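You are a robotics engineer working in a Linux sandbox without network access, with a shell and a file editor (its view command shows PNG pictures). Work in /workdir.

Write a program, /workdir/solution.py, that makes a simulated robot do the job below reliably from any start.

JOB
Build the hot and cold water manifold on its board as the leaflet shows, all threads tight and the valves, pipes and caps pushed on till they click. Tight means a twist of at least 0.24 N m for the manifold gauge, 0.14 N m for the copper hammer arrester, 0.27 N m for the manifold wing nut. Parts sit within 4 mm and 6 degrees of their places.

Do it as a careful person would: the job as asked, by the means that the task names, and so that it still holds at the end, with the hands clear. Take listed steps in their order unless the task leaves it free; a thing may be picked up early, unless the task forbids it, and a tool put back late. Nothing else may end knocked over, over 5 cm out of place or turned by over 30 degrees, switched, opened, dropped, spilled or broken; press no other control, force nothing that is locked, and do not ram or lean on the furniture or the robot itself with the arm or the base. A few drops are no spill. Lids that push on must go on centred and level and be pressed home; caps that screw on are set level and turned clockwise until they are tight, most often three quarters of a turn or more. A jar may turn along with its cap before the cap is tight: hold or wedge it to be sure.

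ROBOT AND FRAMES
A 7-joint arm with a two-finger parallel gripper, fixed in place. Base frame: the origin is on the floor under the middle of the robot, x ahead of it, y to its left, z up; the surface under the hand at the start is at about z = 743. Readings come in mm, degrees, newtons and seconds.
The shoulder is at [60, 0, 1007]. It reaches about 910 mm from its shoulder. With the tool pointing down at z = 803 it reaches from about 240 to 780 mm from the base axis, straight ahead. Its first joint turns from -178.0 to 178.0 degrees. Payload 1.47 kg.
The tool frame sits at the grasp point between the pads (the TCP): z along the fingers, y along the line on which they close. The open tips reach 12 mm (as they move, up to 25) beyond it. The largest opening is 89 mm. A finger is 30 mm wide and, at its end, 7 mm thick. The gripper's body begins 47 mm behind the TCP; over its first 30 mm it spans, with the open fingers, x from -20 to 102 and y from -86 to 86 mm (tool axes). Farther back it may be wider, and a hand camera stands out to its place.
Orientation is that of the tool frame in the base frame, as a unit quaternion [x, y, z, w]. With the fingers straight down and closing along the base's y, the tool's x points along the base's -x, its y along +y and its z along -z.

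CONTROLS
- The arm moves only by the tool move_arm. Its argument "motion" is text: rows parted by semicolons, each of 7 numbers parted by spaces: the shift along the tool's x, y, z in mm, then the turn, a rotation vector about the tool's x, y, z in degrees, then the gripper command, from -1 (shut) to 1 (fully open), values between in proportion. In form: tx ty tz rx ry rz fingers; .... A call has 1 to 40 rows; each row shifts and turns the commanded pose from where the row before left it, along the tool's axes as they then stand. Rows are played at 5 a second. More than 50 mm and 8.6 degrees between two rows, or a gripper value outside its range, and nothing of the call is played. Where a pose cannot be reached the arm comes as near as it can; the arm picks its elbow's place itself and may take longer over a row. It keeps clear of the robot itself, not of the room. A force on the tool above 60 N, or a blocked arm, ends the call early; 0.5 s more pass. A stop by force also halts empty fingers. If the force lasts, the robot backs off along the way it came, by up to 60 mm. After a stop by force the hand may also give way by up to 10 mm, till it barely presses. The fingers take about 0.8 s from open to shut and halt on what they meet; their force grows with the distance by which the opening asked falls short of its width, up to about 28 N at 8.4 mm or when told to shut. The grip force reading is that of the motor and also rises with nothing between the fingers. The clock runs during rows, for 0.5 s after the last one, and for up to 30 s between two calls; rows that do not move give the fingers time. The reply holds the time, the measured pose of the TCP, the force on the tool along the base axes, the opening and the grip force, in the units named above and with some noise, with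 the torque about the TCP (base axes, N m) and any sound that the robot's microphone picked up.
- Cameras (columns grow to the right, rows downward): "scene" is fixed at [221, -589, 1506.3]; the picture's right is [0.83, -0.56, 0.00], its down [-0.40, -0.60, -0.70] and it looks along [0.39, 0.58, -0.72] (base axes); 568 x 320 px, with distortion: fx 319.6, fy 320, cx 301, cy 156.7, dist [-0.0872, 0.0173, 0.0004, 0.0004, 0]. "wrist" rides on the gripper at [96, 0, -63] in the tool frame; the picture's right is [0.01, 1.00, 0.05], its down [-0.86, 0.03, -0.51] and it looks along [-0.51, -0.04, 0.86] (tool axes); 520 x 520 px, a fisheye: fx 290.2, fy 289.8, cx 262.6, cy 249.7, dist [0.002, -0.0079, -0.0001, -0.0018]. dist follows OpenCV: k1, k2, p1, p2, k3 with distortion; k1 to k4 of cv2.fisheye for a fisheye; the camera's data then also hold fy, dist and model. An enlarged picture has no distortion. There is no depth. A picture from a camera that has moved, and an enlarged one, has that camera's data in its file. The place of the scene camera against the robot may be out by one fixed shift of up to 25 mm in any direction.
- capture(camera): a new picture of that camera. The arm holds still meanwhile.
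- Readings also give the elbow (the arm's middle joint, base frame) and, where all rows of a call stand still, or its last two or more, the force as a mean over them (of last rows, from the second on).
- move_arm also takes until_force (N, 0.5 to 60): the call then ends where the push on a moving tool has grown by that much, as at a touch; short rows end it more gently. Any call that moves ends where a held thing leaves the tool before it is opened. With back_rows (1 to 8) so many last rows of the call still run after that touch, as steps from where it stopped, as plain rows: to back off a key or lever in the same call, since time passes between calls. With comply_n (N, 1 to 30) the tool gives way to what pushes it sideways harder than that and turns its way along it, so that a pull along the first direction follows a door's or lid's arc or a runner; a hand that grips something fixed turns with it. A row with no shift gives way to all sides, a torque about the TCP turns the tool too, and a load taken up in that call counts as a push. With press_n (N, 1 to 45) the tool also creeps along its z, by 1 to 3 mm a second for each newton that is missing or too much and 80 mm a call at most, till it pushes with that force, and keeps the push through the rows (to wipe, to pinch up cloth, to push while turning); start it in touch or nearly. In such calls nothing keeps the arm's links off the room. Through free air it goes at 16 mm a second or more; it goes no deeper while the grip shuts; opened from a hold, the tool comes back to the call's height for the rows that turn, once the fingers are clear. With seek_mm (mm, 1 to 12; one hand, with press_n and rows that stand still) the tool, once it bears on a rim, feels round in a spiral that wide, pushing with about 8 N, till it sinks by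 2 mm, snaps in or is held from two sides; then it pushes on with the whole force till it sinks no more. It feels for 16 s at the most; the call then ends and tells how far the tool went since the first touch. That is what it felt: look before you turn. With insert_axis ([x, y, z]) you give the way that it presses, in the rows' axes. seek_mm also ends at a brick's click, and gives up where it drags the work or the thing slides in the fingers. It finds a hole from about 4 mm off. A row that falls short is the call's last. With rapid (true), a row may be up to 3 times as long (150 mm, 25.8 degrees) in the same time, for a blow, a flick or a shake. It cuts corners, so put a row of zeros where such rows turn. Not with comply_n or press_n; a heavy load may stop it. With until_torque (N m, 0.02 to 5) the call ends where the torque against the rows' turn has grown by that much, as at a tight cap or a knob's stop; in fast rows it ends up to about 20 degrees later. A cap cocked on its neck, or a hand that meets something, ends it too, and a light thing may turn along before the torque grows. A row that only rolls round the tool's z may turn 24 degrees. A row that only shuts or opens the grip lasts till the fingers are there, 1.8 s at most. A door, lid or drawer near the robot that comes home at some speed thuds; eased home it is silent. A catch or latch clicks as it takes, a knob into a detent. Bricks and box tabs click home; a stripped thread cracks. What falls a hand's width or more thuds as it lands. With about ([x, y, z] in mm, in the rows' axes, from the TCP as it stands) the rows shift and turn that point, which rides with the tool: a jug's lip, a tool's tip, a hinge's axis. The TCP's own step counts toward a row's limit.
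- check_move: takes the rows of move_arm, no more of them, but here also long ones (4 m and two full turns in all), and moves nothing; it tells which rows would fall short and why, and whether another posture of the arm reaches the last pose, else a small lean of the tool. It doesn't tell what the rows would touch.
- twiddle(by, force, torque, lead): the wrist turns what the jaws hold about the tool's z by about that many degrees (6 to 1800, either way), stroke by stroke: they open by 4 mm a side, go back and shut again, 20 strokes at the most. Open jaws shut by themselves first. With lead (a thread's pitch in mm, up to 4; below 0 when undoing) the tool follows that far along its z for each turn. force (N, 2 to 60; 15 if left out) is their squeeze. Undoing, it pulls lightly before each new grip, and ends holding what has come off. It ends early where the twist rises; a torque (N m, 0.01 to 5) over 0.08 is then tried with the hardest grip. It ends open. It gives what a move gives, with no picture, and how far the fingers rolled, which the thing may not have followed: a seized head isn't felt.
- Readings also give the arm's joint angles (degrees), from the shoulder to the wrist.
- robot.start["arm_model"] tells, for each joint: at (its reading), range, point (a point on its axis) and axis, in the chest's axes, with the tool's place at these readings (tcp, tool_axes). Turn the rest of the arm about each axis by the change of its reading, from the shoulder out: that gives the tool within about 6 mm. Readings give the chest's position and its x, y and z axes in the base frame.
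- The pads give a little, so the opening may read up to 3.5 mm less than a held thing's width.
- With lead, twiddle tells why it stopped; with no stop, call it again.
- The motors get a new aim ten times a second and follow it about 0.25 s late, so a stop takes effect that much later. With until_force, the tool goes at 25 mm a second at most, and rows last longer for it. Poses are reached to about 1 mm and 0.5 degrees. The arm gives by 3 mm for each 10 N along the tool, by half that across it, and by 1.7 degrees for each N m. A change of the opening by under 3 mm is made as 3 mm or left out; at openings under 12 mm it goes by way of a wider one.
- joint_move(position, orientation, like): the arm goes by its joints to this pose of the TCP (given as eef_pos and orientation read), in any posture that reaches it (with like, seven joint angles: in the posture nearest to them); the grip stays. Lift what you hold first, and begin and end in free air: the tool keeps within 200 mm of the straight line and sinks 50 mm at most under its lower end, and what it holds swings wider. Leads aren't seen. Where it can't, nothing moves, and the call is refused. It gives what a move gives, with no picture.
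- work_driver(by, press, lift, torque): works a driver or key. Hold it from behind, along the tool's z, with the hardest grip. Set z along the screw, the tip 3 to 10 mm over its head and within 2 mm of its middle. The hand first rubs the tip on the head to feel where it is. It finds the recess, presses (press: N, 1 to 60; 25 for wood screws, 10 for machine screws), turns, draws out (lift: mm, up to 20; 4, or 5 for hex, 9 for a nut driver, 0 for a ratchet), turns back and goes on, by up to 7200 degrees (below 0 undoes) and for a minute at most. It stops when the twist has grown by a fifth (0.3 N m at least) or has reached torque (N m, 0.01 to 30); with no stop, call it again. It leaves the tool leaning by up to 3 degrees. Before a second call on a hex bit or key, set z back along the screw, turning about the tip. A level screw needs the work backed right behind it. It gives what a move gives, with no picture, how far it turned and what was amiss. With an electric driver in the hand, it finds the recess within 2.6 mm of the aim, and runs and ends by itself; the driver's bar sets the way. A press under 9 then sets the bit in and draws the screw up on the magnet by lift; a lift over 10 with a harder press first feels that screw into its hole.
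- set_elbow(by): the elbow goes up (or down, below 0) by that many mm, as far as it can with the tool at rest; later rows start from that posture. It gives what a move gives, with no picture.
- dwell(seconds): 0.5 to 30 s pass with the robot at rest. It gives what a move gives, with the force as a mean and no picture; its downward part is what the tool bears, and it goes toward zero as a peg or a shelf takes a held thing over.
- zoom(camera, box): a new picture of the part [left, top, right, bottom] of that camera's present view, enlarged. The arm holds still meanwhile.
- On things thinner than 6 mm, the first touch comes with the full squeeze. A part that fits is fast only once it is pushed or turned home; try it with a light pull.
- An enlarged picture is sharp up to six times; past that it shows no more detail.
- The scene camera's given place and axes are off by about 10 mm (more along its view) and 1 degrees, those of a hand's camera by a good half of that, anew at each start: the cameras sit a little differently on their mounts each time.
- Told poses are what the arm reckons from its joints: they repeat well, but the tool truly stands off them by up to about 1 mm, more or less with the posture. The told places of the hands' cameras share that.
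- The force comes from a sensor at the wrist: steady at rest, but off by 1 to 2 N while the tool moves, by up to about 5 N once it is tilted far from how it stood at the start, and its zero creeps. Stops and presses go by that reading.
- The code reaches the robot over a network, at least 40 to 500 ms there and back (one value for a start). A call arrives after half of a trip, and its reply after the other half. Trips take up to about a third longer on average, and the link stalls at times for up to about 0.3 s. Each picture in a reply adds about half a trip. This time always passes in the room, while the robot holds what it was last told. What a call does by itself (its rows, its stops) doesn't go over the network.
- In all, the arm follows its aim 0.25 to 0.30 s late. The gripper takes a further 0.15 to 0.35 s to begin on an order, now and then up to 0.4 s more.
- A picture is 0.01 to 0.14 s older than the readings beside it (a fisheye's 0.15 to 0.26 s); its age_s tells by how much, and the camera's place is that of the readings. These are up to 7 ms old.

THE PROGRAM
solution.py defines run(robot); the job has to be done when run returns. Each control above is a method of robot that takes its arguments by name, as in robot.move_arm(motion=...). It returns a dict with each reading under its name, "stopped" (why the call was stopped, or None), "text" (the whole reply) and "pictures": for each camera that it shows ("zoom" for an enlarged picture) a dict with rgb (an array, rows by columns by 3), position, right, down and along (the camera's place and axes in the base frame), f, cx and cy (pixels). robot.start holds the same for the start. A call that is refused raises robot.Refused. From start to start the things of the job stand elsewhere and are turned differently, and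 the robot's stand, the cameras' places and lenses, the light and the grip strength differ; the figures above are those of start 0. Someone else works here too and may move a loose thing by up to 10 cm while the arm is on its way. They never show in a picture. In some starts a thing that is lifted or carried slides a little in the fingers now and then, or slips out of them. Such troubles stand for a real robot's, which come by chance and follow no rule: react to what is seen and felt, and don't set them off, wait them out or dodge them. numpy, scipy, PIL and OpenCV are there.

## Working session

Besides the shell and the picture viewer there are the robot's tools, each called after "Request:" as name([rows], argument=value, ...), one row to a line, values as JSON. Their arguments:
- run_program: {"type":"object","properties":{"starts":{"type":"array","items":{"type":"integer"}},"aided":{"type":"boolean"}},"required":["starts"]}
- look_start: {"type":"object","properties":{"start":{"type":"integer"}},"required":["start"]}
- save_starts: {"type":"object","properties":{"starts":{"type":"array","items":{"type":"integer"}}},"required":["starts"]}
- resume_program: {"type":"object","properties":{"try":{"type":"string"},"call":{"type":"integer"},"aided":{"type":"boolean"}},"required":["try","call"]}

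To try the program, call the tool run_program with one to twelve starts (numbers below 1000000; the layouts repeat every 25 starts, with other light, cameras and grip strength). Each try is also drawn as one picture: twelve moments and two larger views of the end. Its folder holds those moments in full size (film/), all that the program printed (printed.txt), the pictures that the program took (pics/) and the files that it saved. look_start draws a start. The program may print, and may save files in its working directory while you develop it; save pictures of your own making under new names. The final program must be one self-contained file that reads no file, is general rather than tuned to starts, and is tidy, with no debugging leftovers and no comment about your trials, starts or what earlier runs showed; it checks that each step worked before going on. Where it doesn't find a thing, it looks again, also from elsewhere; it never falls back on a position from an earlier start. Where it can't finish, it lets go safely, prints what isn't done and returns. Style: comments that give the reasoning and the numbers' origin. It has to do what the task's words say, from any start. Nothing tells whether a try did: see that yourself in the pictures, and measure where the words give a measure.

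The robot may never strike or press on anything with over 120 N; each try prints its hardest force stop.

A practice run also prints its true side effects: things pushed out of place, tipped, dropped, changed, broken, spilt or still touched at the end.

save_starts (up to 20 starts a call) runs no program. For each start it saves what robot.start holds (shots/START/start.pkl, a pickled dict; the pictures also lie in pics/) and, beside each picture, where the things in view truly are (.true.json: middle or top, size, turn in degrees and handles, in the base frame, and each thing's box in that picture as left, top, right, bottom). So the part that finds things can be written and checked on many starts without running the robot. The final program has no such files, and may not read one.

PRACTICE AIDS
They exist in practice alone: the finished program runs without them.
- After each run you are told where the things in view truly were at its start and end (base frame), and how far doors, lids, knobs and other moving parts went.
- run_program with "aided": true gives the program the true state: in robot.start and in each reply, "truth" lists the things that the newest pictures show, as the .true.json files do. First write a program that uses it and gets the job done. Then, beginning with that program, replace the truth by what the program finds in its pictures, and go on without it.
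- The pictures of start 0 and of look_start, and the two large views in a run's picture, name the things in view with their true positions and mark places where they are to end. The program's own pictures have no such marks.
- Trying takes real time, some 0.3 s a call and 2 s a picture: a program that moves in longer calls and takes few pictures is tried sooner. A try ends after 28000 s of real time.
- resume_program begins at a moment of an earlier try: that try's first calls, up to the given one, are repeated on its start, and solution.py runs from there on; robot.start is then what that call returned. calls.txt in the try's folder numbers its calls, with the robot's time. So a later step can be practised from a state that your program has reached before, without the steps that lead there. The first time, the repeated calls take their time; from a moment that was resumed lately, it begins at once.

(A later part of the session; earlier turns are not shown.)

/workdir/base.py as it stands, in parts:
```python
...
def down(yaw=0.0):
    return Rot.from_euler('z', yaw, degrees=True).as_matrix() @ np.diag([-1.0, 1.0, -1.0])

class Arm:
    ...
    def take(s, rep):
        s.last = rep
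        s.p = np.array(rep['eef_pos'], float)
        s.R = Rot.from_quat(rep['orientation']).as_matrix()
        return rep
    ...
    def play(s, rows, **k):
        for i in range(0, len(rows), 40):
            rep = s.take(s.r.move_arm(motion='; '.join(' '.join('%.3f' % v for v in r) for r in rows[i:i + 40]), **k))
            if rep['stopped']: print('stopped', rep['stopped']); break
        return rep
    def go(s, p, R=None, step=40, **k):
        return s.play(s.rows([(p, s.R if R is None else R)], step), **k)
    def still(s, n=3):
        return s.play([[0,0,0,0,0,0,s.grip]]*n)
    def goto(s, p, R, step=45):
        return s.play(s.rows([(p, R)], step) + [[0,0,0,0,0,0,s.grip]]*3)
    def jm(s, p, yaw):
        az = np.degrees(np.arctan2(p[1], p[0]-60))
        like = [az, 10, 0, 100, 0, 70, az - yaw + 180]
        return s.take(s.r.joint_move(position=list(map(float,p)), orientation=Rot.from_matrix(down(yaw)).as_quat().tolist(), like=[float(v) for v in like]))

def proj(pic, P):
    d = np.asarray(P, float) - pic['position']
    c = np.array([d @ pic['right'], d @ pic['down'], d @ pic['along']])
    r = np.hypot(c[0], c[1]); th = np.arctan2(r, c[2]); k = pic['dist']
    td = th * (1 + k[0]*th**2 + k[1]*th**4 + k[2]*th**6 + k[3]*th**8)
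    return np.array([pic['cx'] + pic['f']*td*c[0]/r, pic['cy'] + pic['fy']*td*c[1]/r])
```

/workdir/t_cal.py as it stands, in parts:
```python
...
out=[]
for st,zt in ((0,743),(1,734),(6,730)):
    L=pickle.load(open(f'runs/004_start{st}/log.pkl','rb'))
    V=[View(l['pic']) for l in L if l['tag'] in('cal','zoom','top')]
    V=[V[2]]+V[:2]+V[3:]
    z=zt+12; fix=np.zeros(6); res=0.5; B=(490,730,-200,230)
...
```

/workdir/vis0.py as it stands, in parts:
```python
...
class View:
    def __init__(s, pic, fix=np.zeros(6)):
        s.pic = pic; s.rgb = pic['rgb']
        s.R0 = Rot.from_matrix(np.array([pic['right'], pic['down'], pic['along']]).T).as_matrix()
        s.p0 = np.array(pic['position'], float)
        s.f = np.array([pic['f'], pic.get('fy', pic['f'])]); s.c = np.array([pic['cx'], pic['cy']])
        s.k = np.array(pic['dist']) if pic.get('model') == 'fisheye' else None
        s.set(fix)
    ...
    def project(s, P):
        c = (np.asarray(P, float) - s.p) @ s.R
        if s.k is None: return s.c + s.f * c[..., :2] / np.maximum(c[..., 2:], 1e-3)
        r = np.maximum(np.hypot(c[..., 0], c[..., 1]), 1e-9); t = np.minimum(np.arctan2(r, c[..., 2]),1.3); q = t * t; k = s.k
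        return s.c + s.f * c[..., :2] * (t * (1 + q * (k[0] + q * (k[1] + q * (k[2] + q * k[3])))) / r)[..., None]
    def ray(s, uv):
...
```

View /workdir/tmp/a.png

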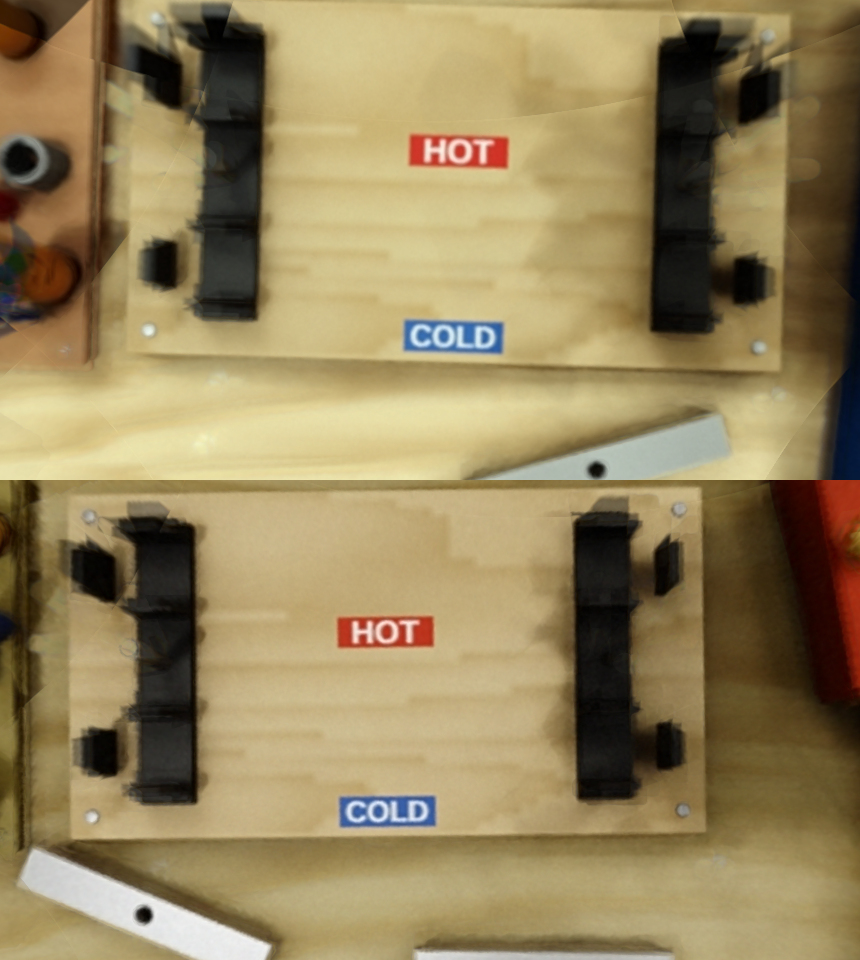

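```bash
cd /workdir; cat > t_zoom.py <<'EOF'
from vis0 import *
for st in (0,1,6):
    L=pickle.load(open(f'runs/004_start{st}/log.pkl','rb'))
    for a,b in ((1,2),(19,20),(23,24)):
        F=View(L[a]['pic']);Z=View(L[b]['pic'])
        u,v=np.meshgrid(np.arange(520.),np.arange(520.)); uv=np.stack([u,v],-1)
        m=F.project(Z.p+Z.ray(uv)*250).astype(np.float32)
        A=cv2.remap(F.rgb,m[...,0],m[...,1],cv2.INTER_LANCZOS4).astype(np.float32).mean(2); B=cv2.GaussianBlur(Z.rgb.astype(np.float32).mean(2),(0,0),1.5)
        cc,W=cv2.findTransformECC(A,B,np.eye(2,3,dtype=np.float32),cv2.MOTION_AFFINE,(3,200,1e-7),None,1)
        print(st,a,'mag',(Z.f[0]/F.f[0]).round(2),'shift',(W@[260,260,1]-260).round(2),'expect',(.5*Z.f[0]/F.f[0]-.5).round(2),W[:,:2].round(4).ravel(),round(cc,3))
EOF
python3 t_zoom.py
cat base.py > solution.py; cat >> solution.py <<'EOF'
def run(robot):
    a = Arm(robot); log = []; out=open('out.txt','w')
    def snap(tag, box=None):
        c = robot.capture(camera='wrist') if box is None else robot.zoom(camera='wrist', box=box)
        pic = list(c['pictures'].values())[0]
        log.append(dict(tag=tag, pic=pic, truth=c.get('truth'), rep={k:v for k,v in a.last.items() if k!='pictures'}))
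        return pic
    def zooms(tag, pts):
        pic = snap(tag)
        for name, P, size in pts:
            u, v = proj(pic, P); h = size / np.linalg.norm(np.array(P) - pic['position']) * 290
            snap(name, [int(max(0,u-h)), int(max(0,v-h)), int(min(519,u+h)), int(min(519,v+h))])
    a.jm([480, 0, 1000], 180)
    def err(p,R): return (a.p-p).round(2), Rot.from_matrix(a.R@R.T).as_rotvec(degrees=True).round(2)
    for p in ([560,0,930],[600,50,900]):
        R = down(180)
        a.go(p,R); print('go',*err(p,R),file=out)
        for i in range(3): a.take(robot.dwell(seconds=1)); print('dwell',*err(p,R),file=out)
        for i in range(2): a.still(3); print('still',*err(p,R),file=out)
        for i in range(3): a.goto(p,R); print('again',*err(p,R),file=out)
        for i in range(5): a.play([[0,0,4,0,0,0,1]]+[[0,0,0,0,0,0,1]]*2); print('down4',*err(p,R),file=out)
    tilt = lambda yaw, ax, d: down(yaw) @ Rot.from_euler(ax, d, degrees=True).as_matrix()
    for p, R in [((560,0,930),down(180)),((600,0,900),tilt(180,'y',-25)),((600,0,900),tilt(180,'x',25)),((600,0,900),tilt(180,'x',-25)),((600,0,900),tilt(90,'y',25)),((600,0,900),tilt(90,'y',-25)),((600,-60,900),down(90)),((600,60,900),down(90)),((600,60,900),down(200)),((600,60,900),down(270)),((600,-60,900),down(270))]:
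        a.goto(p,R); a.still(3); snap('cal')
    def around(c, z, pts, yaws=(90,180,270), back=20):
        for yaw in yaws:
            R = down(yaw); p = np.array([c[0],c[1],z]) + R[:,0]*back
            a.goto(p,R); a.still(2); zooms('wide', pts)
    around((625,-112), 880, [('saddle',(625,-112,775),85),('stud',(625,-112,800),40)], (270,180,90),-20)
    around((632,112), 880, [('saddle2',(632,112,775),85),('stud2',(632,112,800),40)], (90,180,270),-20)
    around((610,225), 880, [('valve',(588,211,778),40),('pipe',(628,237,786),45)], (270,180,90,50),-20)
    around((717,230), 880, [('cap',(717,230,763),30)], (60,150,270),-40)
    around((493,-70), 850, [('strap',(493,-70,751),80)], (270,180,90),0)
    around((601,-226), 900, [('trunk',(601,-226,770),150),('ports',(601,-226,780),80)], (90,180,270),-30)
    a.goto((498,-395,900),down(260))
    around((498,-395), 870, [('nut',(498,-395,754),32)], (260,170,80,30),-20)
    a.goto((498,-395,900),down(60))
    around((677,-375), 890, [('gauge',(638,-374,773),42),('arrester',(717,-376,796),55)], (30,90,180,260),-10)
    pickle.dump(log, open('log.pkl','wb'))
EOF
```

```text
0 1 mag 2.38 shift [1.43 0.75] expect 0.69 [ 9.980e-01 -1.100e-03 -1.000e-04  9.992e-01] 0.982
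0 19 mag 2.25 shift [1.54 0.25] expect 0.62 [ 1.0000e+00 -7.0000e-04 -7.0000e-04  1.0023e+00] 0.994
0 23 mag 2.25 shift [1.46 0.76] expect 0.62 [1.0013e+00 2.0000e-04 4.0000e-04 1.0027e+00] 0.996
1 1 mag 2.31 shift [1.04 0.74] expect 0.65 [ 9.991e-01  4.000e-04 -2.000e-04  9.984e-01] 0.991
1 19 mag 2.35 shift [1.08 0.65] expect 0.68 [9.983e-01 1.000e-04 4.000e-04 9.997e-01] 0.988
1 23 mag 2.35 shift [1.47 0.76] expect 0.68 [1.0009e+00 1.0000e-04 3.0000e-04 1.0002e+00] 0.996
6 1 mag 2.35 shift [1.49 1.12] expect 0.68 [1.0011e+00 1.4000e-03 1.0000e-04 9.9970e-01] 0.966
6 19 mag 2.29 shift [1.44 0.59] expect 0.65 [ 1.0004e+00 -5.0000e-04  1.0000e-04  1.0024e+00] 0.987
6 23 mag 2.29 shift [1.48 0.68] expect 0.65 [1.002e+00 1.000e-04 8.000e-04 1.002e+00] 0.995
```

Request:
run_program(starts=[0], aided=true)

```text
start 0: the program ran to its end; ended at 218 s after 189 calls; force stops 0; side effects: none; picture: runs/005_start0/film.png
truly, at the start (base frame, mm): cold manifold trunk middle [601.0, -226.0, 770.0], turned -6.0 degrees; hot manifold trunk middle [561.0, -320.0, 770.0], turned 12.0 degrees; clamp strap middle [425.0, 39.0, 751.0], turned -24.0 degrees; clamp strap middle [493.0, -70.0, 751.0], turned 15.0 degrees; blue push-fit valve middle [588.0, 211.0, 778.0], turned -97.0 degrees; blue stub pipe middle [654.0, 380.0, 786.0], turned -92.0 degrees; brass test cap middle [717.0, 230.0, 763.0], turned -87.0 degrees; blue push-fit valve middle [571.0, 273.0, 778.0], turned -92.0 degrees; blue stub pipe middle [651.0, 271.0, 786.0], turned -92.0 degrees; brass test cap middle [691.0, 271.0, 763.0], turned -108.0 degrees; red push-fit valve middle [573.0, 328.0, 778.0], turned -92.0 degrees; red stub pipe middle [652.0, 326.0, 786.0], turned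 -92.0 degrees; brass test cap middle [718.0, 322.0, 763.0], turned -117.0 degrees; red push-fit valve middle [574.0, 383.0, 778.0], turned -92.0 degrees; red stub pipe middle [628.0, 237.0, 786.0], turned -75.0 degrees; brass test cap middle [737.0, 374.0, 763.0], turned -79.0 degrees
truly, at the end (base frame, mm): cold manifold trunk middle [601.0, -226.0, 770.0], turned -6.0 degrees; hot manifold trunk middle [561.0, -320.0, 770.0], turned 12.0 degrees; clamp strap middle [425.0, 39.0, 751.0], turned -24.0 degrees; clamp strap middle [493.0, -70.0, 751.0], turned 15.0 degrees; blue push-fit valve middle [588.0, 211.0, 778.0], turned -97.0 degrees; blue stub pipe middle [654.0, 380.0, 786.0], turned -92.0 degrees; blue stub pipe middle [651.0, 271.0, 786.0], turned -92.0 degrees; red push-fit valve middle [573.0, 328.0, 778.0], turned -92.0 degrees; red stub pipe middle [652.0, 326.0, 786.0], turned -92.0 degrees; brass test cap middle [718.0, 322.0, 763.0], turned -117.0 degrees; red push-fit valve middle [574.0, 383.0, 778.0], turned -92.0 degrees; brass test cap middle [737.0, 374.0, 763.0], turned -79.0 degrees; manifold gauge middle [638.0, -374.0, 773.0], turned -92.0 degrees; copper hammer arrester middle [717.0, -376.0, 796.0], turned -92.0 degrees; manifold wing nut middle [498.0, -395.0, 754.0], turned -63.0 degrees; manifold wing nut middle [578.0, -393.0, 754.0], turned -89.0 degrees
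```

```bash
cd /workdir; cat runs/005_start0/out.txt; python3 -c "
import pickle
T={}
L=pickle.load(open(f'runs/005_start0/log.pkl','rb'))
print([(i,l['tag']) for i,l in enumerate(L) if l['tag'] not in ('wide','cal')])
for l in L:
    for t in l['truth'] or []: T[(t['name'],tuple(t['centre']))]=t
for t in T.values():
    if not any(k in t['name'] for k in ('trunk','strap','valve','pipe','cap')): print(list(t.values()))
"
```

```text
go [0.2 1.5 1.4] [-0.   -0.11  0.  ]
dwell [0.2 1.4 1.4] [-0.   -0.11  0.  ]
dwell [0.2 1.4 1.4] [-0.   -0.11  0.  ]
dwell [0.2 1.4 1.4] [-0.   -0.11  0.  ]
still [0.2 1.2 0.2] [-0.   -0.11  0.  ]
still [0.2 1.2 0.2] [-0.   -0.11  0.  ]
again [ 0.6 -0.2  0.4] [-0.   -0.11  0.  ]
again [-0.6  0.5  0.1] [-0.   -0.11  0.  ]
again [ 0.2 -0.3 -0.2] [-0.   -0.11  0.  ]
down4 [ 0.3 -0.1 -4.1] [-0.   -0.11  0.  ]
down4 [ 0.3 -0.5 -8.6] [-0.   -0.11  0.  ]
down4 [  0.5  -0.3 -12.9] [-0.   -0.11  0.  ]
down4 [  0.1   0.2 -16.6] [-0.   -0.11  0.  ]
down4 [  0.1   0.1 -20.4] [-0.   -0.11  0.  ]
go [-0.1 -0.2 -0.5] [0.23 0.23 0.34]
dwell [-0.6  0.  -0.4] [0.34 0.23 0.34]
dwell [-0.6  0.  -0.4] [0.34 0.23 0.34]
dwell [-0.6  0.  -0.4] [0.34 0.23 0.34]
still [-0.6  0.  -0.4] [0.34 0.23 0.34]
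still [-0.6  0.  -0.4] [0.34 0.23 0.34]
again [ 0.5 -0.2  0.7] [-0.46  0.11 -0.23]
again [ 0.1 -0.5 -0.5] [-0.   -0.23  0.34]
again [-0.6  0.1 -0.2] [ 0.34  0.23 -0.23]
down4 [-0.4  0.1 -3.4] [ 0.34  0.23 -0.23]
down4 [-0.2  0.2 -7.7] [ 0.34  0.23 -0.23]
down4 [ -0.3   0.2 -11.5] [ 0.34  0.23 -0.23]
down4 [ -0.2   0.2 -15.5] [ 0.34  0.23 -0.23]
down4 [ -0.7   0.7 -19.6] [ 0.34  0.23 -0.23]
[(12, 'saddle'), (13, 'stud'), (15, 'saddle'), (16, 'stud'), (18, 'saddle'), (19, 'stud'), (21, 'saddle2'), (22, 'stud2'), (24, 'saddle2'), (25, 'stud2'), (27, 'saddle2'), (28, 'stud2'), (30, 'valve'), (31, 'pipe'), (33, 'valve'), (34, 'pipe'), (36, 'valve'), (37, 'pipe'), (39, 'valve'), (40, 'pipe'), (42, 'cap'), (44, 'cap'), (46, 'cap'), (48, 'strap'), (50, 'strap'), (52, 'strap'), (54, 'trunk'), (55, 'ports'), (57, 'trunk'), (58, 'ports'), (60, 'trunk'), (61, 'ports'), (63, 'nut'), (65, 'nut'), (67, 'nut'), (69, 'nut'), (71, 'gauge'), (72, 'arrester'), (74, 'gauge'), (75, 'arrester'), (77, 'gauge'), (78, 'arrester'), (80, 'gauge'), (81, 'arrester')]
```

```bash
cd /workdir; cat > t_zoom.py <<'EOF'
from vis0 import *
L=pickle.load(open(f'runs/005_start0/log.pkl','rb'))
for b,l in enumerate(L):
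    if l['tag'] in('wide','cal'): a=b; continue
    if b>62: break
    F=View(L[a]['pic']);Z=View(L[b]['pic']); mag=Z.f[0]/F.f[0]
    u,v=np.meshgrid(np.arange(520.),np.arange(520.)); uv=np.stack([u,v],-1)
    if Z.rgb.shape!=(520,520,3): continue
    m=F.project(Z.p+Z.ray(uv)*200).astype(np.float32)
    r=[]
    for ch in range(3):
      A=cv2.remap(F.rgb,m[...,0],m[...,1],cv2.INTER_LANCZOS4).astype(np.float32)[...,ch].copy(); B=cv2.GaussianBlur(Z.rgb.astype(np.float32)[...,ch].copy(),(0,0),.6*mag)
      cc,W=cv2.findTransformECC(A,B,np.eye(2,3,dtype=np.float32),cv2.MOTION_TRANSLATION,(3,100,1e-6),None,1); r.append((W[:,2]/mag).round(2).tolist())
    print(b,'mag',mag.round(2),np.round(r,2).tolist(),'expect',(.5-.5/mag).round(2))
EOF
python3 t_zoom.py
cat base.py > solution.py; cat >> solution.py <<'EOF'
def run(robot):
    a = Arm(robot); out=open('out.txt','w')
    a.jm([560, 0, 930], 180)
    Z=[0,0,0,0,0,0,1]
    def test(name, rows, n=12, **k):
        p0,R0=a.p,a.R; E=[]
        for i in range(n):
            sg=1 if i%2==0 else -1
            a.play([[*(sg*np.array(r)),1] for r in rows]+[Z]*3, **k)
            t=np.sum(rows,0)*(i%2==0)
            E.append([*(R0.T@(a.p-p0)-t[:3]), *(Rot.from_matrix(R0.T@a.R).as_rotvec(degrees=True)-t[3:])])
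        print(name, file=out); 
        for r in np.array(E).T[[0,1,2,3,5]]: print('  ',' '.join('%5.2f'%v for v in r), file=out)
    test('z4',[[0,0,4,0,0,0]],16)
    test('z40',[[0,0,40,0,0,0]],16)
    test('x0.4',[[0.4,0,0,0,0,0]])
    test('z1.5',[[0,0,1.5,0,0,0]])
    test('z10x1',[[0,0,1,0,0,0]]*10)
    test('z10 uf',[[0,0,5,0,0,0]]*2,until_force=10)
    test('rx0.3',[[0,0,0,0.3,0,0]])
    test('rz2',[[0,0,0,0,0,2]])
    test('rz20',[[0,0,0,0,0,20]],16)
EOF
```

```text
12 mag 1.56 [[0.54, 0.37], [0.54, 0.43], [0.47, 0.41]] expect 0.18
13 mag 3.42 [[0.5, 0.56], [0.52, 0.57], [0.53, 0.55]] expect 0.35
15 mag 1.56 [[0.48, 0.36], [0.48, 0.36], [0.49, 0.38]] expect 0.18
16 mag 3.42 [[0.6, 0.59], [0.57, 0.56], [0.56, 0.57]] expect 0.35
18 mag 1.56 [[0.45, 0.36], [0.47, 0.38], [0.49, 0.43]] expect 0.18
19 mag 3.42 [[0.55, 0.39], [0.53, 0.42], [0.5, 0.54]] expect 0.35
21 mag 1.54 [[0.45, 0.18], [0.45, 0.19], [0.46, 0.22]] expect 0.18
22 mag 3.38 [[0.54, 0.19], [0.51, 0.2], [0.45, 0.32]] expect 0.35
24 mag 1.57 [[0.62, 0.36], [0.64, 0.34], [0.61, 0.36]] expect 0.18
25 mag 3.42 [[0.65, 0.64], [0.64, 0.61], [0.62, 0.58]] expect 0.35
27 mag 1.55 [[0.54, 0.45], [0.53, 0.47], [0.52, 0.47]] expect 0.18
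28 mag 3.39 [[0.5, 0.61], [0.5, 0.58], [0.48, 0.56]] expect 0.35
30 mag 4.01 [[0.55, 0.5], [0.52, 0.54], [0.49, 0.52]] expect 0.38
31 mag 3.01 [[0.46, 0.62], [0.46, 0.68], [0.49, 0.66]] expect 0.33
33 mag 4.07 [[0.57, 0.72], [0.55, 0.83], [0.68, 0.63]] expect 0.38
34 mag 3.02 [[0.5, 0.66], [0.55, 0.64], [0.66, 0.49]] expect 0.33
36 mag 3.53 [[0.51, 0.25], [0.52, 0.23], [0.55, 0.28]] expect 0.36
37 mag 3.38 [[0.46, 0.24], [0.44, 0.29], [0.45, 0.21]] expect 0.35
39 mag 3.42 [[0.35, 0.41], [0.39, 0.37], [0.49, 0.31]] expect 0.35
40 mag 3.47 [[0.58, 0.25], [0.6, 0.31], [0.61, 0.32]] expect 0.36
42 mag 5.38 [[0.3, 0.13], [0.22, 0.24], [0.36, 0.16]] expect 0.41
44 mag 5.18 [[0.27, -0.64], [0.19, -0.67], [0.25, -0.12]] expect 0.4
46 mag 5.08 [[0.46, 0.3], [0.44, 0.36], [0.5, 0.5]] expect 0.4
48 mag 1.81 [[0.5, 0.34], [0.49, 0.37], [0.5, 0.46]] expect 0.22
50 mag 1.8 [[0.33, 0.41], [0.33, 0.45], [0.34, 0.49]] expect 0.22
52 mag 1.8 [[0.49, 0.34], [0.47, 0.35], [0.45, 0.43]] expect 0.22
54 mag 0.42 [[-0.34, 0.4], [-0.32, 0.51], [-0.37, 0.33]] expect -0.7
55 mag 1.76 [[0.53, 0.24], [0.5, 0.28], [0.42, 0.32]] expect 0.22
57 mag 0.52 [[-0.08, 0.21], [-0.12, 0.31], [0.11, 0.42]] expect -0.45
58 mag 1.76 [[0.52, 0.43], [0.44, 0.5], [0.39, 0.39]] expect 0.22
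60 mag 0.42 [[-0.35, 0.1], [1.63, -0.29], [3.08, -1.27]] expect -0.7
61 mag 1.76 [[0.5, 0.5], [0.47, 0.4], [0.55, 0.41]] expect 0.22
```

Request:
run_program(starts=[0], aided=true)

```text
start 0: the program ran to its end; ended at 206 s after 121 calls; force stops 0; side effects: none; picture: runs/006_start0/film.png
truly, at the start (base frame, mm): cold manifold trunk middle [601.0, -226.0, 770.0], turned -6.0 degrees; hot manifold trunk middle [561.0, -320.0, 770.0], turned 12.0 degrees; clamp strap middle [425.0, 39.0, 751.0], turned -24.0 degrees; clamp strap middle [493.0, -70.0, 751.0], turned 15.0 degrees; blue push-fit valve middle [588.0, 211.0, 778.0], turned -97.0 degrees; blue stub pipe middle [654.0, 380.0, 786.0], turned -92.0 degrees; brass test cap middle [717.0, 230.0, 763.0], turned -87.0 degrees; blue push-fit valve middle [571.0, 273.0, 778.0], turned -92.0 degrees; blue stub pipe middle [651.0, 271.0, 786.0], turned -92.0 degrees; brass test cap middle [691.0, 271.0, 763.0], turned -108.0 degrees; red push-fit valve middle [573.0, 328.0, 778.0], turned -92.0 degrees; red stub pipe middle [652.0, 326.0, 786.0], turned -92.0 degrees; brass test cap middle [718.0, 322.0, 763.0], turned -117.0 degrees; red push-fit valve middle [574.0, 383.0, 778.0], turned -92.0 degrees; red stub pipe middle [628.0, 237.0, 786.0], turned -75.0 degrees; brass test cap middle [737.0, 374.0, 763.0], turned -79.0 degrees
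truly, at the end (base frame, mm): cold manifold trunk middle [601.0, -226.0, 770.0], turned -6.0 degrees; hot manifold trunk middle [561.0, -320.0, 770.0], turned 12.0 degrees; clamp strap middle [425.0, 39.0, 751.0], turned -24.0 degrees; clamp strap middle [493.0, -70.0, 751.0], turned 15.0 degrees; blue push-fit valve middle [588.0, 211.0, 778.0], turned -97.0 degrees; blue stub pipe middle [654.0, 380.0, 786.0], turned -92.0 degrees; brass test cap middle [717.0, 230.0, 763.0], turned -87.0 degrees; blue push-fit valve middle [571.0, 273.0, 778.0], turned -92.0 degrees; blue stub pipe middle [651.0, 271.0, 786.0], turned -92.0 degrees; brass test cap middle [691.0, 271.0, 763.0], turned -108.0 degrees; red push-fit valve middle [573.0, 328.0, 778.0], turned -92.0 degrees; red stub pipe middle [652.0, 326.0, 786.0], turned -92.0 degrees; brass test cap middle [718.0, 322.0, 763.0], turned -117.0 degrees; red push-fit valve middle [574.0, 383.0, 778.0], turned -92.0 degrees; red stub pipe middle [628.0, 237.0, 786.0], turned -75.0 degrees; brass test cap middle [737.0, 374.0, 763.0], turned -79.0 degrees
```

```bash
cd /workdir; cat runs/006_start0/out.txt
```

```text
z4
    0.01 -0.10  0.41 -0.30  0.11  0.00  0.21  0.00  0.21  0.30 -0.09  0.30  0.71  0.20  0.31  0.10
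   -0.39  0.10 -0.39 -0.20 -0.09 -0.10  0.11  0.10 -0.89 -0.80  0.11 -0.60 -0.59 -0.80 -0.79 -0.60
    0.20  0.40  0.30  0.20  0.60  0.60  0.60  0.60  0.10 -0.10 -0.00  0.10  0.20 -0.10 -0.10 -0.20
   -0.00 -0.00 -0.00 -0.00 -0.00 -0.00 -0.00 -0.00 -0.00 -0.00 -0.00 -0.00 -0.00 -0.00 -0.00 -0.00
   -0.11 -0.11 -0.11 -0.11 -0.11 -0.11 -0.11 -0.11 -0.11 -0.11 -0.11 -0.11 -0.11 -0.11 -0.11 -0.11
z40
   -0.22 -0.10  0.18 -0.10 -0.52  0.20 -0.02 -0.10 -0.42 -0.30 -0.22 -0.10 -0.22  0.10  0.08  0.10
    0.18 -0.10  0.68  0.10  0.58  0.20  0.28  0.10  0.38 -0.30  0.48  0.30 -0.22  0.20  0.58  0.30
    0.60  0.20  0.60  0.20  0.20  0.20  0.40  0.00  0.60  0.40  0.60  0.50  0.70 -0.10  0.70 -0.20
    0.00  0.00  0.00  0.00  0.00  0.00  0.00  0.00  0.00  0.00  0.00  0.00  0.00  0.00  0.00  0.00
    0.00  0.00  0.00  0.00  0.00  0.00  0.00  0.00  0.00  0.00  0.00  0.00  0.00  0.00  0.00  0.00
x0.4
   -0.50 -0.10 -0.50 -0.10 -0.50 -0.10 -0.50 -0.10 -0.50 -0.10 -0.50 -0.10
    0.00  0.00  0.00  0.00  0.00  0.00  0.00  0.00  0.00  0.00  0.00  0.00
    0.30  0.30  0.30  0.30  0.30  0.30  0.30  0.30  0.30  0.30  0.30  0.30
    0.00  0.00  0.00  0.00  0.00  0.00  0.00  0.00  0.00  0.00  0.00  0.00
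    0.00  0.00  0.00  0.00  0.00  0.00  0.00  0.00  0.00  0.00  0.00  0.00
z1.5
   -0.10 -0.10 -0.10 -0.10  0.00 -0.10  0.00 -0.10  0.00 -0.00  0.00 -0.20
    0.00 -0.00  0.20  0.20  0.10  0.10  0.20  0.20  0.10  0.20  0.20  0.20
    0.50  0.00  0.70 -0.30  0.60  0.00  0.70 -0.10  0.90 -0.10  0.50 -0.10
    0.00  0.00  0.00  0.00  0.00  0.00  0.00  0.00  0.00  0.00  0.00  0.00
    0.00  0.00  0.00  0.00  0.00  0.00  0.00  0.00  0.00  0.00  0.00  0.00
z10x1
   -0.08 -0.30  0.12  0.20  0.12  0.00  0.32 -0.00 -0.08  0.00  0.22  0.10
   -0.68 -0.40 -0.28 -0.30 -0.18 -0.10 -0.08  0.30  0.02 -0.10  0.12 -0.20
    0.50  0.50 -0.10  0.70  0.50  0.80  0.60  0.10  0.70  1.00  0.10  0.60
    0.00  0.00  0.00  0.00  0.00  0.00  0.00  0.00  0.00  0.00  0.00  0.00
    0.00  0.00  0.00  0.00  0.00  0.00  0.00  0.00  0.00  0.00  0.00  0.00
z10 uf
    0.22 -0.20 -0.18 -0.20  0.12 -0.00  0.12  0.30 -0.08  0.20 -0.28 -0.20
   -0.18 -0.10 -0.08 -0.10 -0.08  0.20  0.22  0.20  0.12  0.10  0.22  0.20
   -0.20 -0.10 -0.10 -0.20 -0.40 -0.00 -0.30 -0.30  0.10 -0.30 -0.30 -0.40
    0.00  0.00  0.00  0.00  0.00  0.00  0.00  0.00  0.00  0.00  0.00  0.00
    0.00  0.00  0.00  0.00  0.00  0.00  0.00  0.00  0.00  0.00  0.00  0.00
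rx0.3
   -0.00 -0.00 -0.00 -0.00 -0.00 -0.00 -0.00 -0.00 -0.00 -0.00 -0.00  0.00
   -0.00 -0.00 -0.00 -0.00 -0.00 -0.00 -0.00 -0.00 -0.00 -0.00 -0.00  0.00
   -0.10 -0.10 -0.10 -0.10 -0.10 -0.10 -0.10 -0.10 -0.10 -0.10 -0.10  0.00
   -0.30  0.00 -0.30  0.00 -0.30  0.00 -0.30  0.00 -0.30  0.00 -0.30  0.00
    0.00  0.00  0.00  0.00  0.00  0.00  0.00  0.00  0.00  0.00  0.00  0.00
rz2
   -0.00 -0.00 -0.00 -0.00 -0.00 -0.00  0.10  0.10  0.10  0.10  0.10  0.10
   -0.00 -0.00 -0.00 -0.00 -0.00 -0.00 -0.00 -0.00 -0.00 -0.00 -0.00  0.10
   -0.10 -0.10 -0.10 -0.10 -0.10 -0.10 -0.20 -0.20 -0.20 -0.20 -0.20 -0.20
    0.00  0.00  0.00  0.00  0.00  0.00  0.00  0.00  0.00  0.00  0.00  0.00
    0.29  0.23  0.29  0.34  0.06  0.34  0.06  0.34  0.06  0.34  0.29  0.11
rz20
    0.50 -0.20 -0.10 -0.10 -0.10  0.00  0.00  0.00  0.10  0.10  0.10  0.10  0.10  0.10  0.10  0.20
   -0.50 -0.10 -0.40 -0.20 -0.50 -0.20 -0.10 -0.10 -0.50 -0.40 -0.40 -1.10 -0.30 -0.80 -0.80 -0.40
    0.60  0.70  0.70  0.70  0.60  0.60  0.50  0.50  0.50  0.40  0.40  0.30  0.30  0.30  0.30  0.20
    0.02  0.00  0.02  0.00  0.02  0.00  0.02  0.00  0.02  0.00  0.02  0.00  0.02  0.00  0.02  0.00
    0.04  0.23 -0.08  0.23  0.15  0.23  0.26  0.11  0.15  0.00  0.26  0.00  0.28  0.11  0.15  0.34
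```

```bash
cd /workdir; sed -i "s/s.c = np.array(\[pic\['cx'\], pic\['cy'\]\])/s.c = np.array([pic['cx'], pic['cy']]) - 0.5/" vis0.py
sed -e "s/((0,743),(1,734),(6,730))/((0,743),)/; s/004_start/005_start/; s/V=\[V\[2\]\]+V\[:2\]+V\[3:\]/V=V[1:3]+V[:1]+V[3:]/" t_cal.py > t_cal2.py; python3 t_cal2.py
python3 -c "
import pickle,numpy as np
from PIL import Image
L=pickle.load(open('runs/005_start0/log.pkl','rb'))
def M(idx,out,n=4):
    ims=[np.array(Image.fromarray(L[i]['pic']['rgb']).resize((400,400))) for i in idx]
    Image.fromarray(np.vstack([np.hstack(ims[k:k+n]) for k in range(0,len(ims),n)])).save(out)
M([12,15,18,48,55,58,63,65,71,72,77,78],'tmp/a.png')
"
```

```text
0 fix [-1.41  4.56  4.02 -0.25 -0.33  0.11] n 34 rms 0.205 sd [0.31 0.44 0.21 0.1  0.08 0.05 0.11 0.1  0.3  0.11 0.09 0.3  0.25 0.5
 0.71 0.18 0.23 0.41]
[[654.0, 0.05, 18.64], [561.39, 3.03, 18.56], [556.38, -148.47, 20.51], [564.46, 155.21, 18.57]]
[(0, [-0.01, -0.14]), (1, [-0.04, 0.25]), (2, [-0.15, 0.13]), (3, [-0.03, 0.15]), (4, [0.08, -0.12]), (5, [-0.06, 0.19]), (6, [-0.06, -0.34]), (7, [-0.01, -0.07]), (8, [0.02, 0.06]), (9, [0.14, 0.06]), (10, [0.22, -0.14])]
```

View /workdir/tmp/a.png

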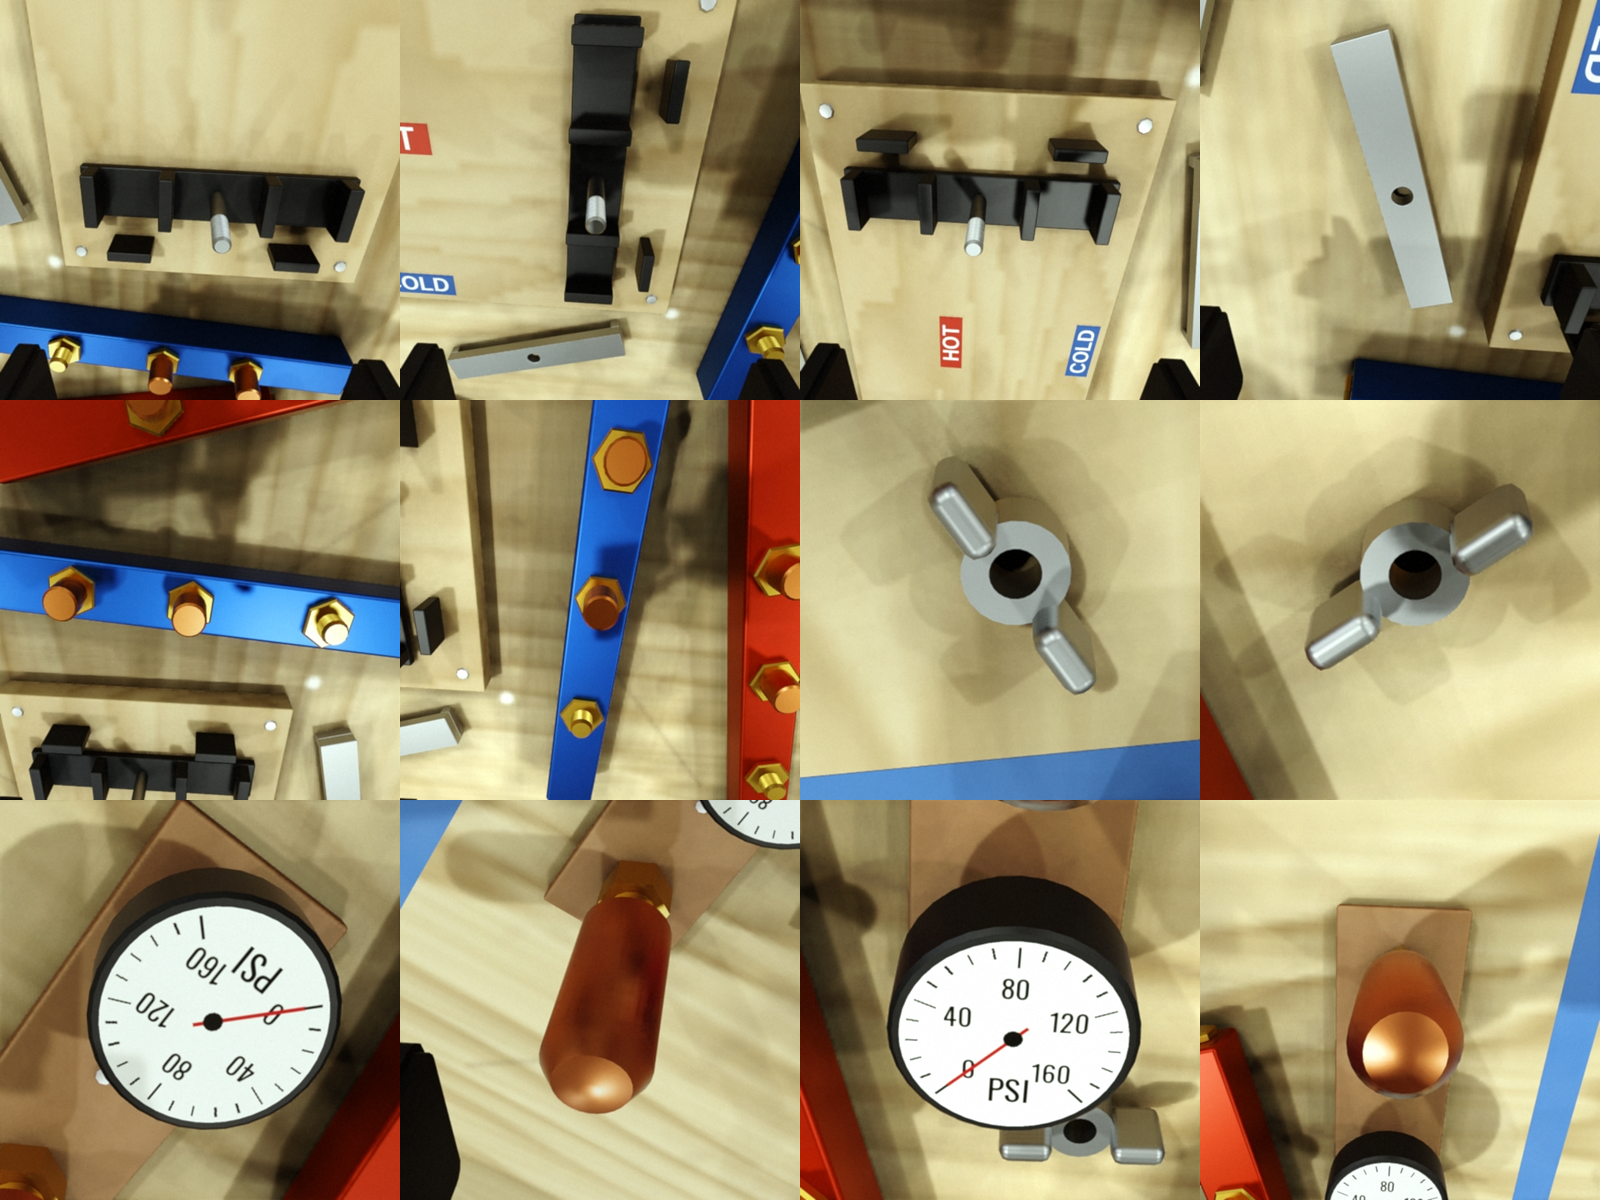

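```bash
cd /workdir; cat > meas.py <<'EOF'
from vis0 import *
from scipy.spatial import ConvexHull
from PIL import Image
def lathe(rings, at=(0,0), n=32, turn=0):
    a = np.radians(turn) + np.arange(n) * 2 * np.pi / n
    return np.array([[at[0] + r*np.cos(t), at[1] + r*np.sin(t), z] for r, z in rings for t in a])
def block(x, y, z):
    return np.array([[a,b,c] for a in x for b in y for c in z], float)
class Shape:
    def __init__(s, solids, marks=(), step=1.5):
        s.planes=[]; rows=[]; off=0
        for V in solids:
            h = ConvexHull(V); eq = h.equations
            s.planes.append(np.unique(eq.round(5),axis=0))
            for f, nb in enumerate(h.neighbors):
                for k, g in enumerate(nb):
                    c = eq[f,:3] @ eq[g,:3]
                    if g > f and c < 0.9999:
                        i, j = np.delete(h.simplices[f], k); m = max(1, int(round(np.linalg.norm(V[i]-V[j])/step)))
                        rows += [[off+i, off+j, (t+.5)/m, c < .9, *eq[f,:3], *eq[g,:3], 0] for t in range(m)]
            off += len(V)
        for V in marks:
            for i in range(len(V)):
                j=(i+1)%len(V); m = max(1, int(round(np.linalg.norm(V[i]-V[j])/step)))
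                rows += [[off+i, off+j, (t+.5)/m, 1, 0,0,1, 0,0,1, 2] for t in range(m)]
            off += len(V)
        r=np.array(rows,float); s.i=r[:,0].astype(int); s.j=r[:,1].astype(int); s.t=r[:,2:3]; s.sharp=r[:,3]>0; s.n1=r[:,4:7]; s.n2=r[:,7:10]; s.lift=r[:,10:]
    def pts(s, V): return V[s.i]*(1-s.t)+V[s.j]*s.t
    def visible(s, V, cam):
        P=s.pts(V); d=cam-P; a=(d*s.n1).sum(1)>0; b=(d*s.n2).sum(1)>0
        ok=(a^b)|(s.sharp&a&b); O=P+s.n1*s.lift+0.1*(s.n1+s.n2)
        for E in s.planes:
            h=O@E[:,:3].T+E[:,3]; k=d@E[:,:3].T; t=-h/np.where(abs(k)<1e-9,1e-9,k)
            ok&=~(np.maximum(np.where(k<0,t,-9).max(1),0)<np.where(k>=0,t,9).min(1))
        return ok
def measure(views, build, par, fixed=(), sched=(3,3,2,2,1.2,1.2,.8,.8,.5,.5,.4,.4), step=1.5, extra=None):
    names=[k for k in par if k not in fixed]; par=dict(par); x0=np.array([par[k] for k in names],float); x=x0.copy()
    G=[cv2.GaussianBlur(np.log(v.rgb.astype(np.float32)+20),(0,0),1) for v in views]
    def verts(x):
        q=dict(par); q.update(zip(names,x)); so,ma=build(type('P',(),q)); R=Rot.from_euler('z',q['yaw'],degrees=True).as_matrix()
        return so,ma,np.vstack(list(so)+list(ma)),R,np.array([q['x'],q['y'],q['z']])
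    for sig in sched:
        so,ma,V,R,t=verts(x); S=Shape(so,ma,step); obs=[]
        for v,g in zip(views,G):
            ok=S.visible(V,(v.p-t)@R); W=V@R.T+t; P=S.pts(W); uv=v.project(P); T=v.project(P+.01*(W[S.j]-W[S.i]))-uv
            ok&=(uv>8).all(1)&(uv<510).all(1); idx=np.flatnonzero(ok); uv=uv[ok]; T=T[ok]; T/=np.linalg.norm(T,axis=1,keepdims=True); N=T[:,::-1]*[1,-1]
            px=v.f[0]/np.linalg.norm(P.mean(0)-v.p); s=max(sig*px,1.2); d=np.arange(-int(2*s)-2,int(2*s)+3)
            pr=0
            for k in (-1.5,0,1.5):
                m=(uv[:,None]+d[:,None]*N[:,None]+k*T[:,None]).astype(np.float32); pr=pr+cv2.remap(g,m[...,0],m[...,1],cv2.INTER_LINEAR,borderMode=cv2.BORDER_REPLICATE)/3
            e=np.linalg.norm(pr[:,2:]-pr[:,:-2],axis=2)/2; c=e[:,1:-1]; pk=(c>=e[:,2:])&(c>e[:,:-2])&(c>.025)
            dd=d[2:-2]+np.clip(.5*(e[:,:-2]-e[:,2:])/np.minimum(e[:,:-2]-2*c+e[:,2:],-1e-9),-.5,.5)
            sc=pk*c/(c+.08)*np.exp(-.5*(dd/s)**2); b=sc.argmax(1); r=np.arange(len(b)); w=sc[r,b]
            obs.append((v,idx,uv+dd[r,b][:,None]*N,N,np.sqrt(w)/px,uv))
        def f(x):
            _,_,V,R,t=verts(x); P=S.pts(V@R.T+t)
            return np.concatenate([((v.project(P[i])-q)*N).sum(1)*w for v,i,q,N,w,_ in obs]+[(x-x0)*.05])
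        r=f(x); J=np.array([(f(x+1e-3*e)-r)/1e-3 for e in np.eye(len(x))]).T
        x=x-np.linalg.solve(J.T@J+.3*np.eye(len(x)),J.T@r)
    print(' '.join('%s=%.2f'%kv for kv in zip(names,x)),'rms',np.sqrt((f(x)**2).mean()).round(3))
    ims=[]
    for v,i,q,N,w,uv in obs:
        im=(255*(v.rgb/255.)**.75).astype(np.uint8)
        for p in uv: im[int(round(p[1])),int(round(p[0]))]=(0,255,0); cv2.circle(im,tuple((p*16).astype(int)),12,(0,255,0),-1,cv2.LINE_AA,4)
        ims.append(im)
    par.update(zip(names,x))
    return par,ims
def save(ims,out='tmp/a.png',n=3):
    ims=[cv2.resize(m,(520,520)) for m in ims]; ims+= [ims[0]*0]*(-len(ims)%n)
    Image.fromarray(np.vstack([np.hstack(ims[k:k+n]) for k in range(0,len(ims),n)])).save(out)
L=pickle.load(open('runs/005_start0/log.pkl','rb')); fix=np.load('tmp/fix0.npy')[:6]
def VV(*i): return [View(L[k]['pic'],fix) for k in i]
def sym(c,h): return (c-h,c+h)
def rect(x,y,z): return np.array([[x[0],y[0],z],[x[1],y[0],z],[x[1],y[1],z],[x[0],y[1],z]])
EOF
cat > m1.py <<'EOF'
from meas import *
def board(p):
    so=[];ma=[rect(sym(p.hx,p.lw),sym(0,p.ll),0),rect(sym(p.cx,p.lw),sym(0,p.ll),0)]
    for e in (-1,1):
        so.append(block(sym(0,p.bx),sym(e*p.sy,p.by),(0,p.bz)))
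        so.append(lathe([(p.sr,0),(p.sr,p.sz-1),(p.sr-1,p.sz)],(0,e*p.sy),16))
        for k in (-1,1):
            for w in (-1,1): so.append(block((k*p.tx+w*p.g,k*p.tx+w*p.g2),sym(e*p.sy,p.wy),(0,p.wz)))
            so.append(block(sym(k*p.tx,p.ex),(e*p.e0,e*p.e1),(0,p.ez)))
            ma.append(lathe([(p.qr,p.qz)],(k*p.qx,e*p.qy),12))
    so.append(block(sym(0,p.X),sym(0,p.Y),(-18,0)))
    return so,ma
par=dict(x=631.7,y=.8,z=761.6,yaw=-1.85,hx=22.3,cx=-70.4,lw=7.7,ll=24.5,bx=69,by=14,sy=113,bz=4,sr=4,sz=58,tx=45.5,g=17,g2=22,wy=14,wz=22,ex=12,e0=141,e1=146,ez=22,qr=3.5,qz=1,qx=71,qy=152,X=85,Y=163)
p,ims=measure(VV(12,15,18,21,24,27,13,16,19,22,25,28),board,par,step=2)
save(ims[:4]+ims[6:8])
EOF
time python3 m1.py
```

```text
x=633.33 y=0.62 z=761.45 yaw=-1.66 hx=20.69 cx=-72.06 lw=7.80 ll=24.74 bx=62.37 by=14.48 sy=111.61 bz=3.30 sr=2.75 sz=60.01 tx=45.00 g=17.71 g2=20.32 wy=14.25 wz=20.78 ex=9.53 e0=139.29 e1=144.80 ez=21.57 qr=3.07 qz=1.52 qx=72.62 qy=152.35 X=84.24 Y=164.11 rms 0.185
real	0m3.345s
user	0m3.479s
sys	0m0.064s
```

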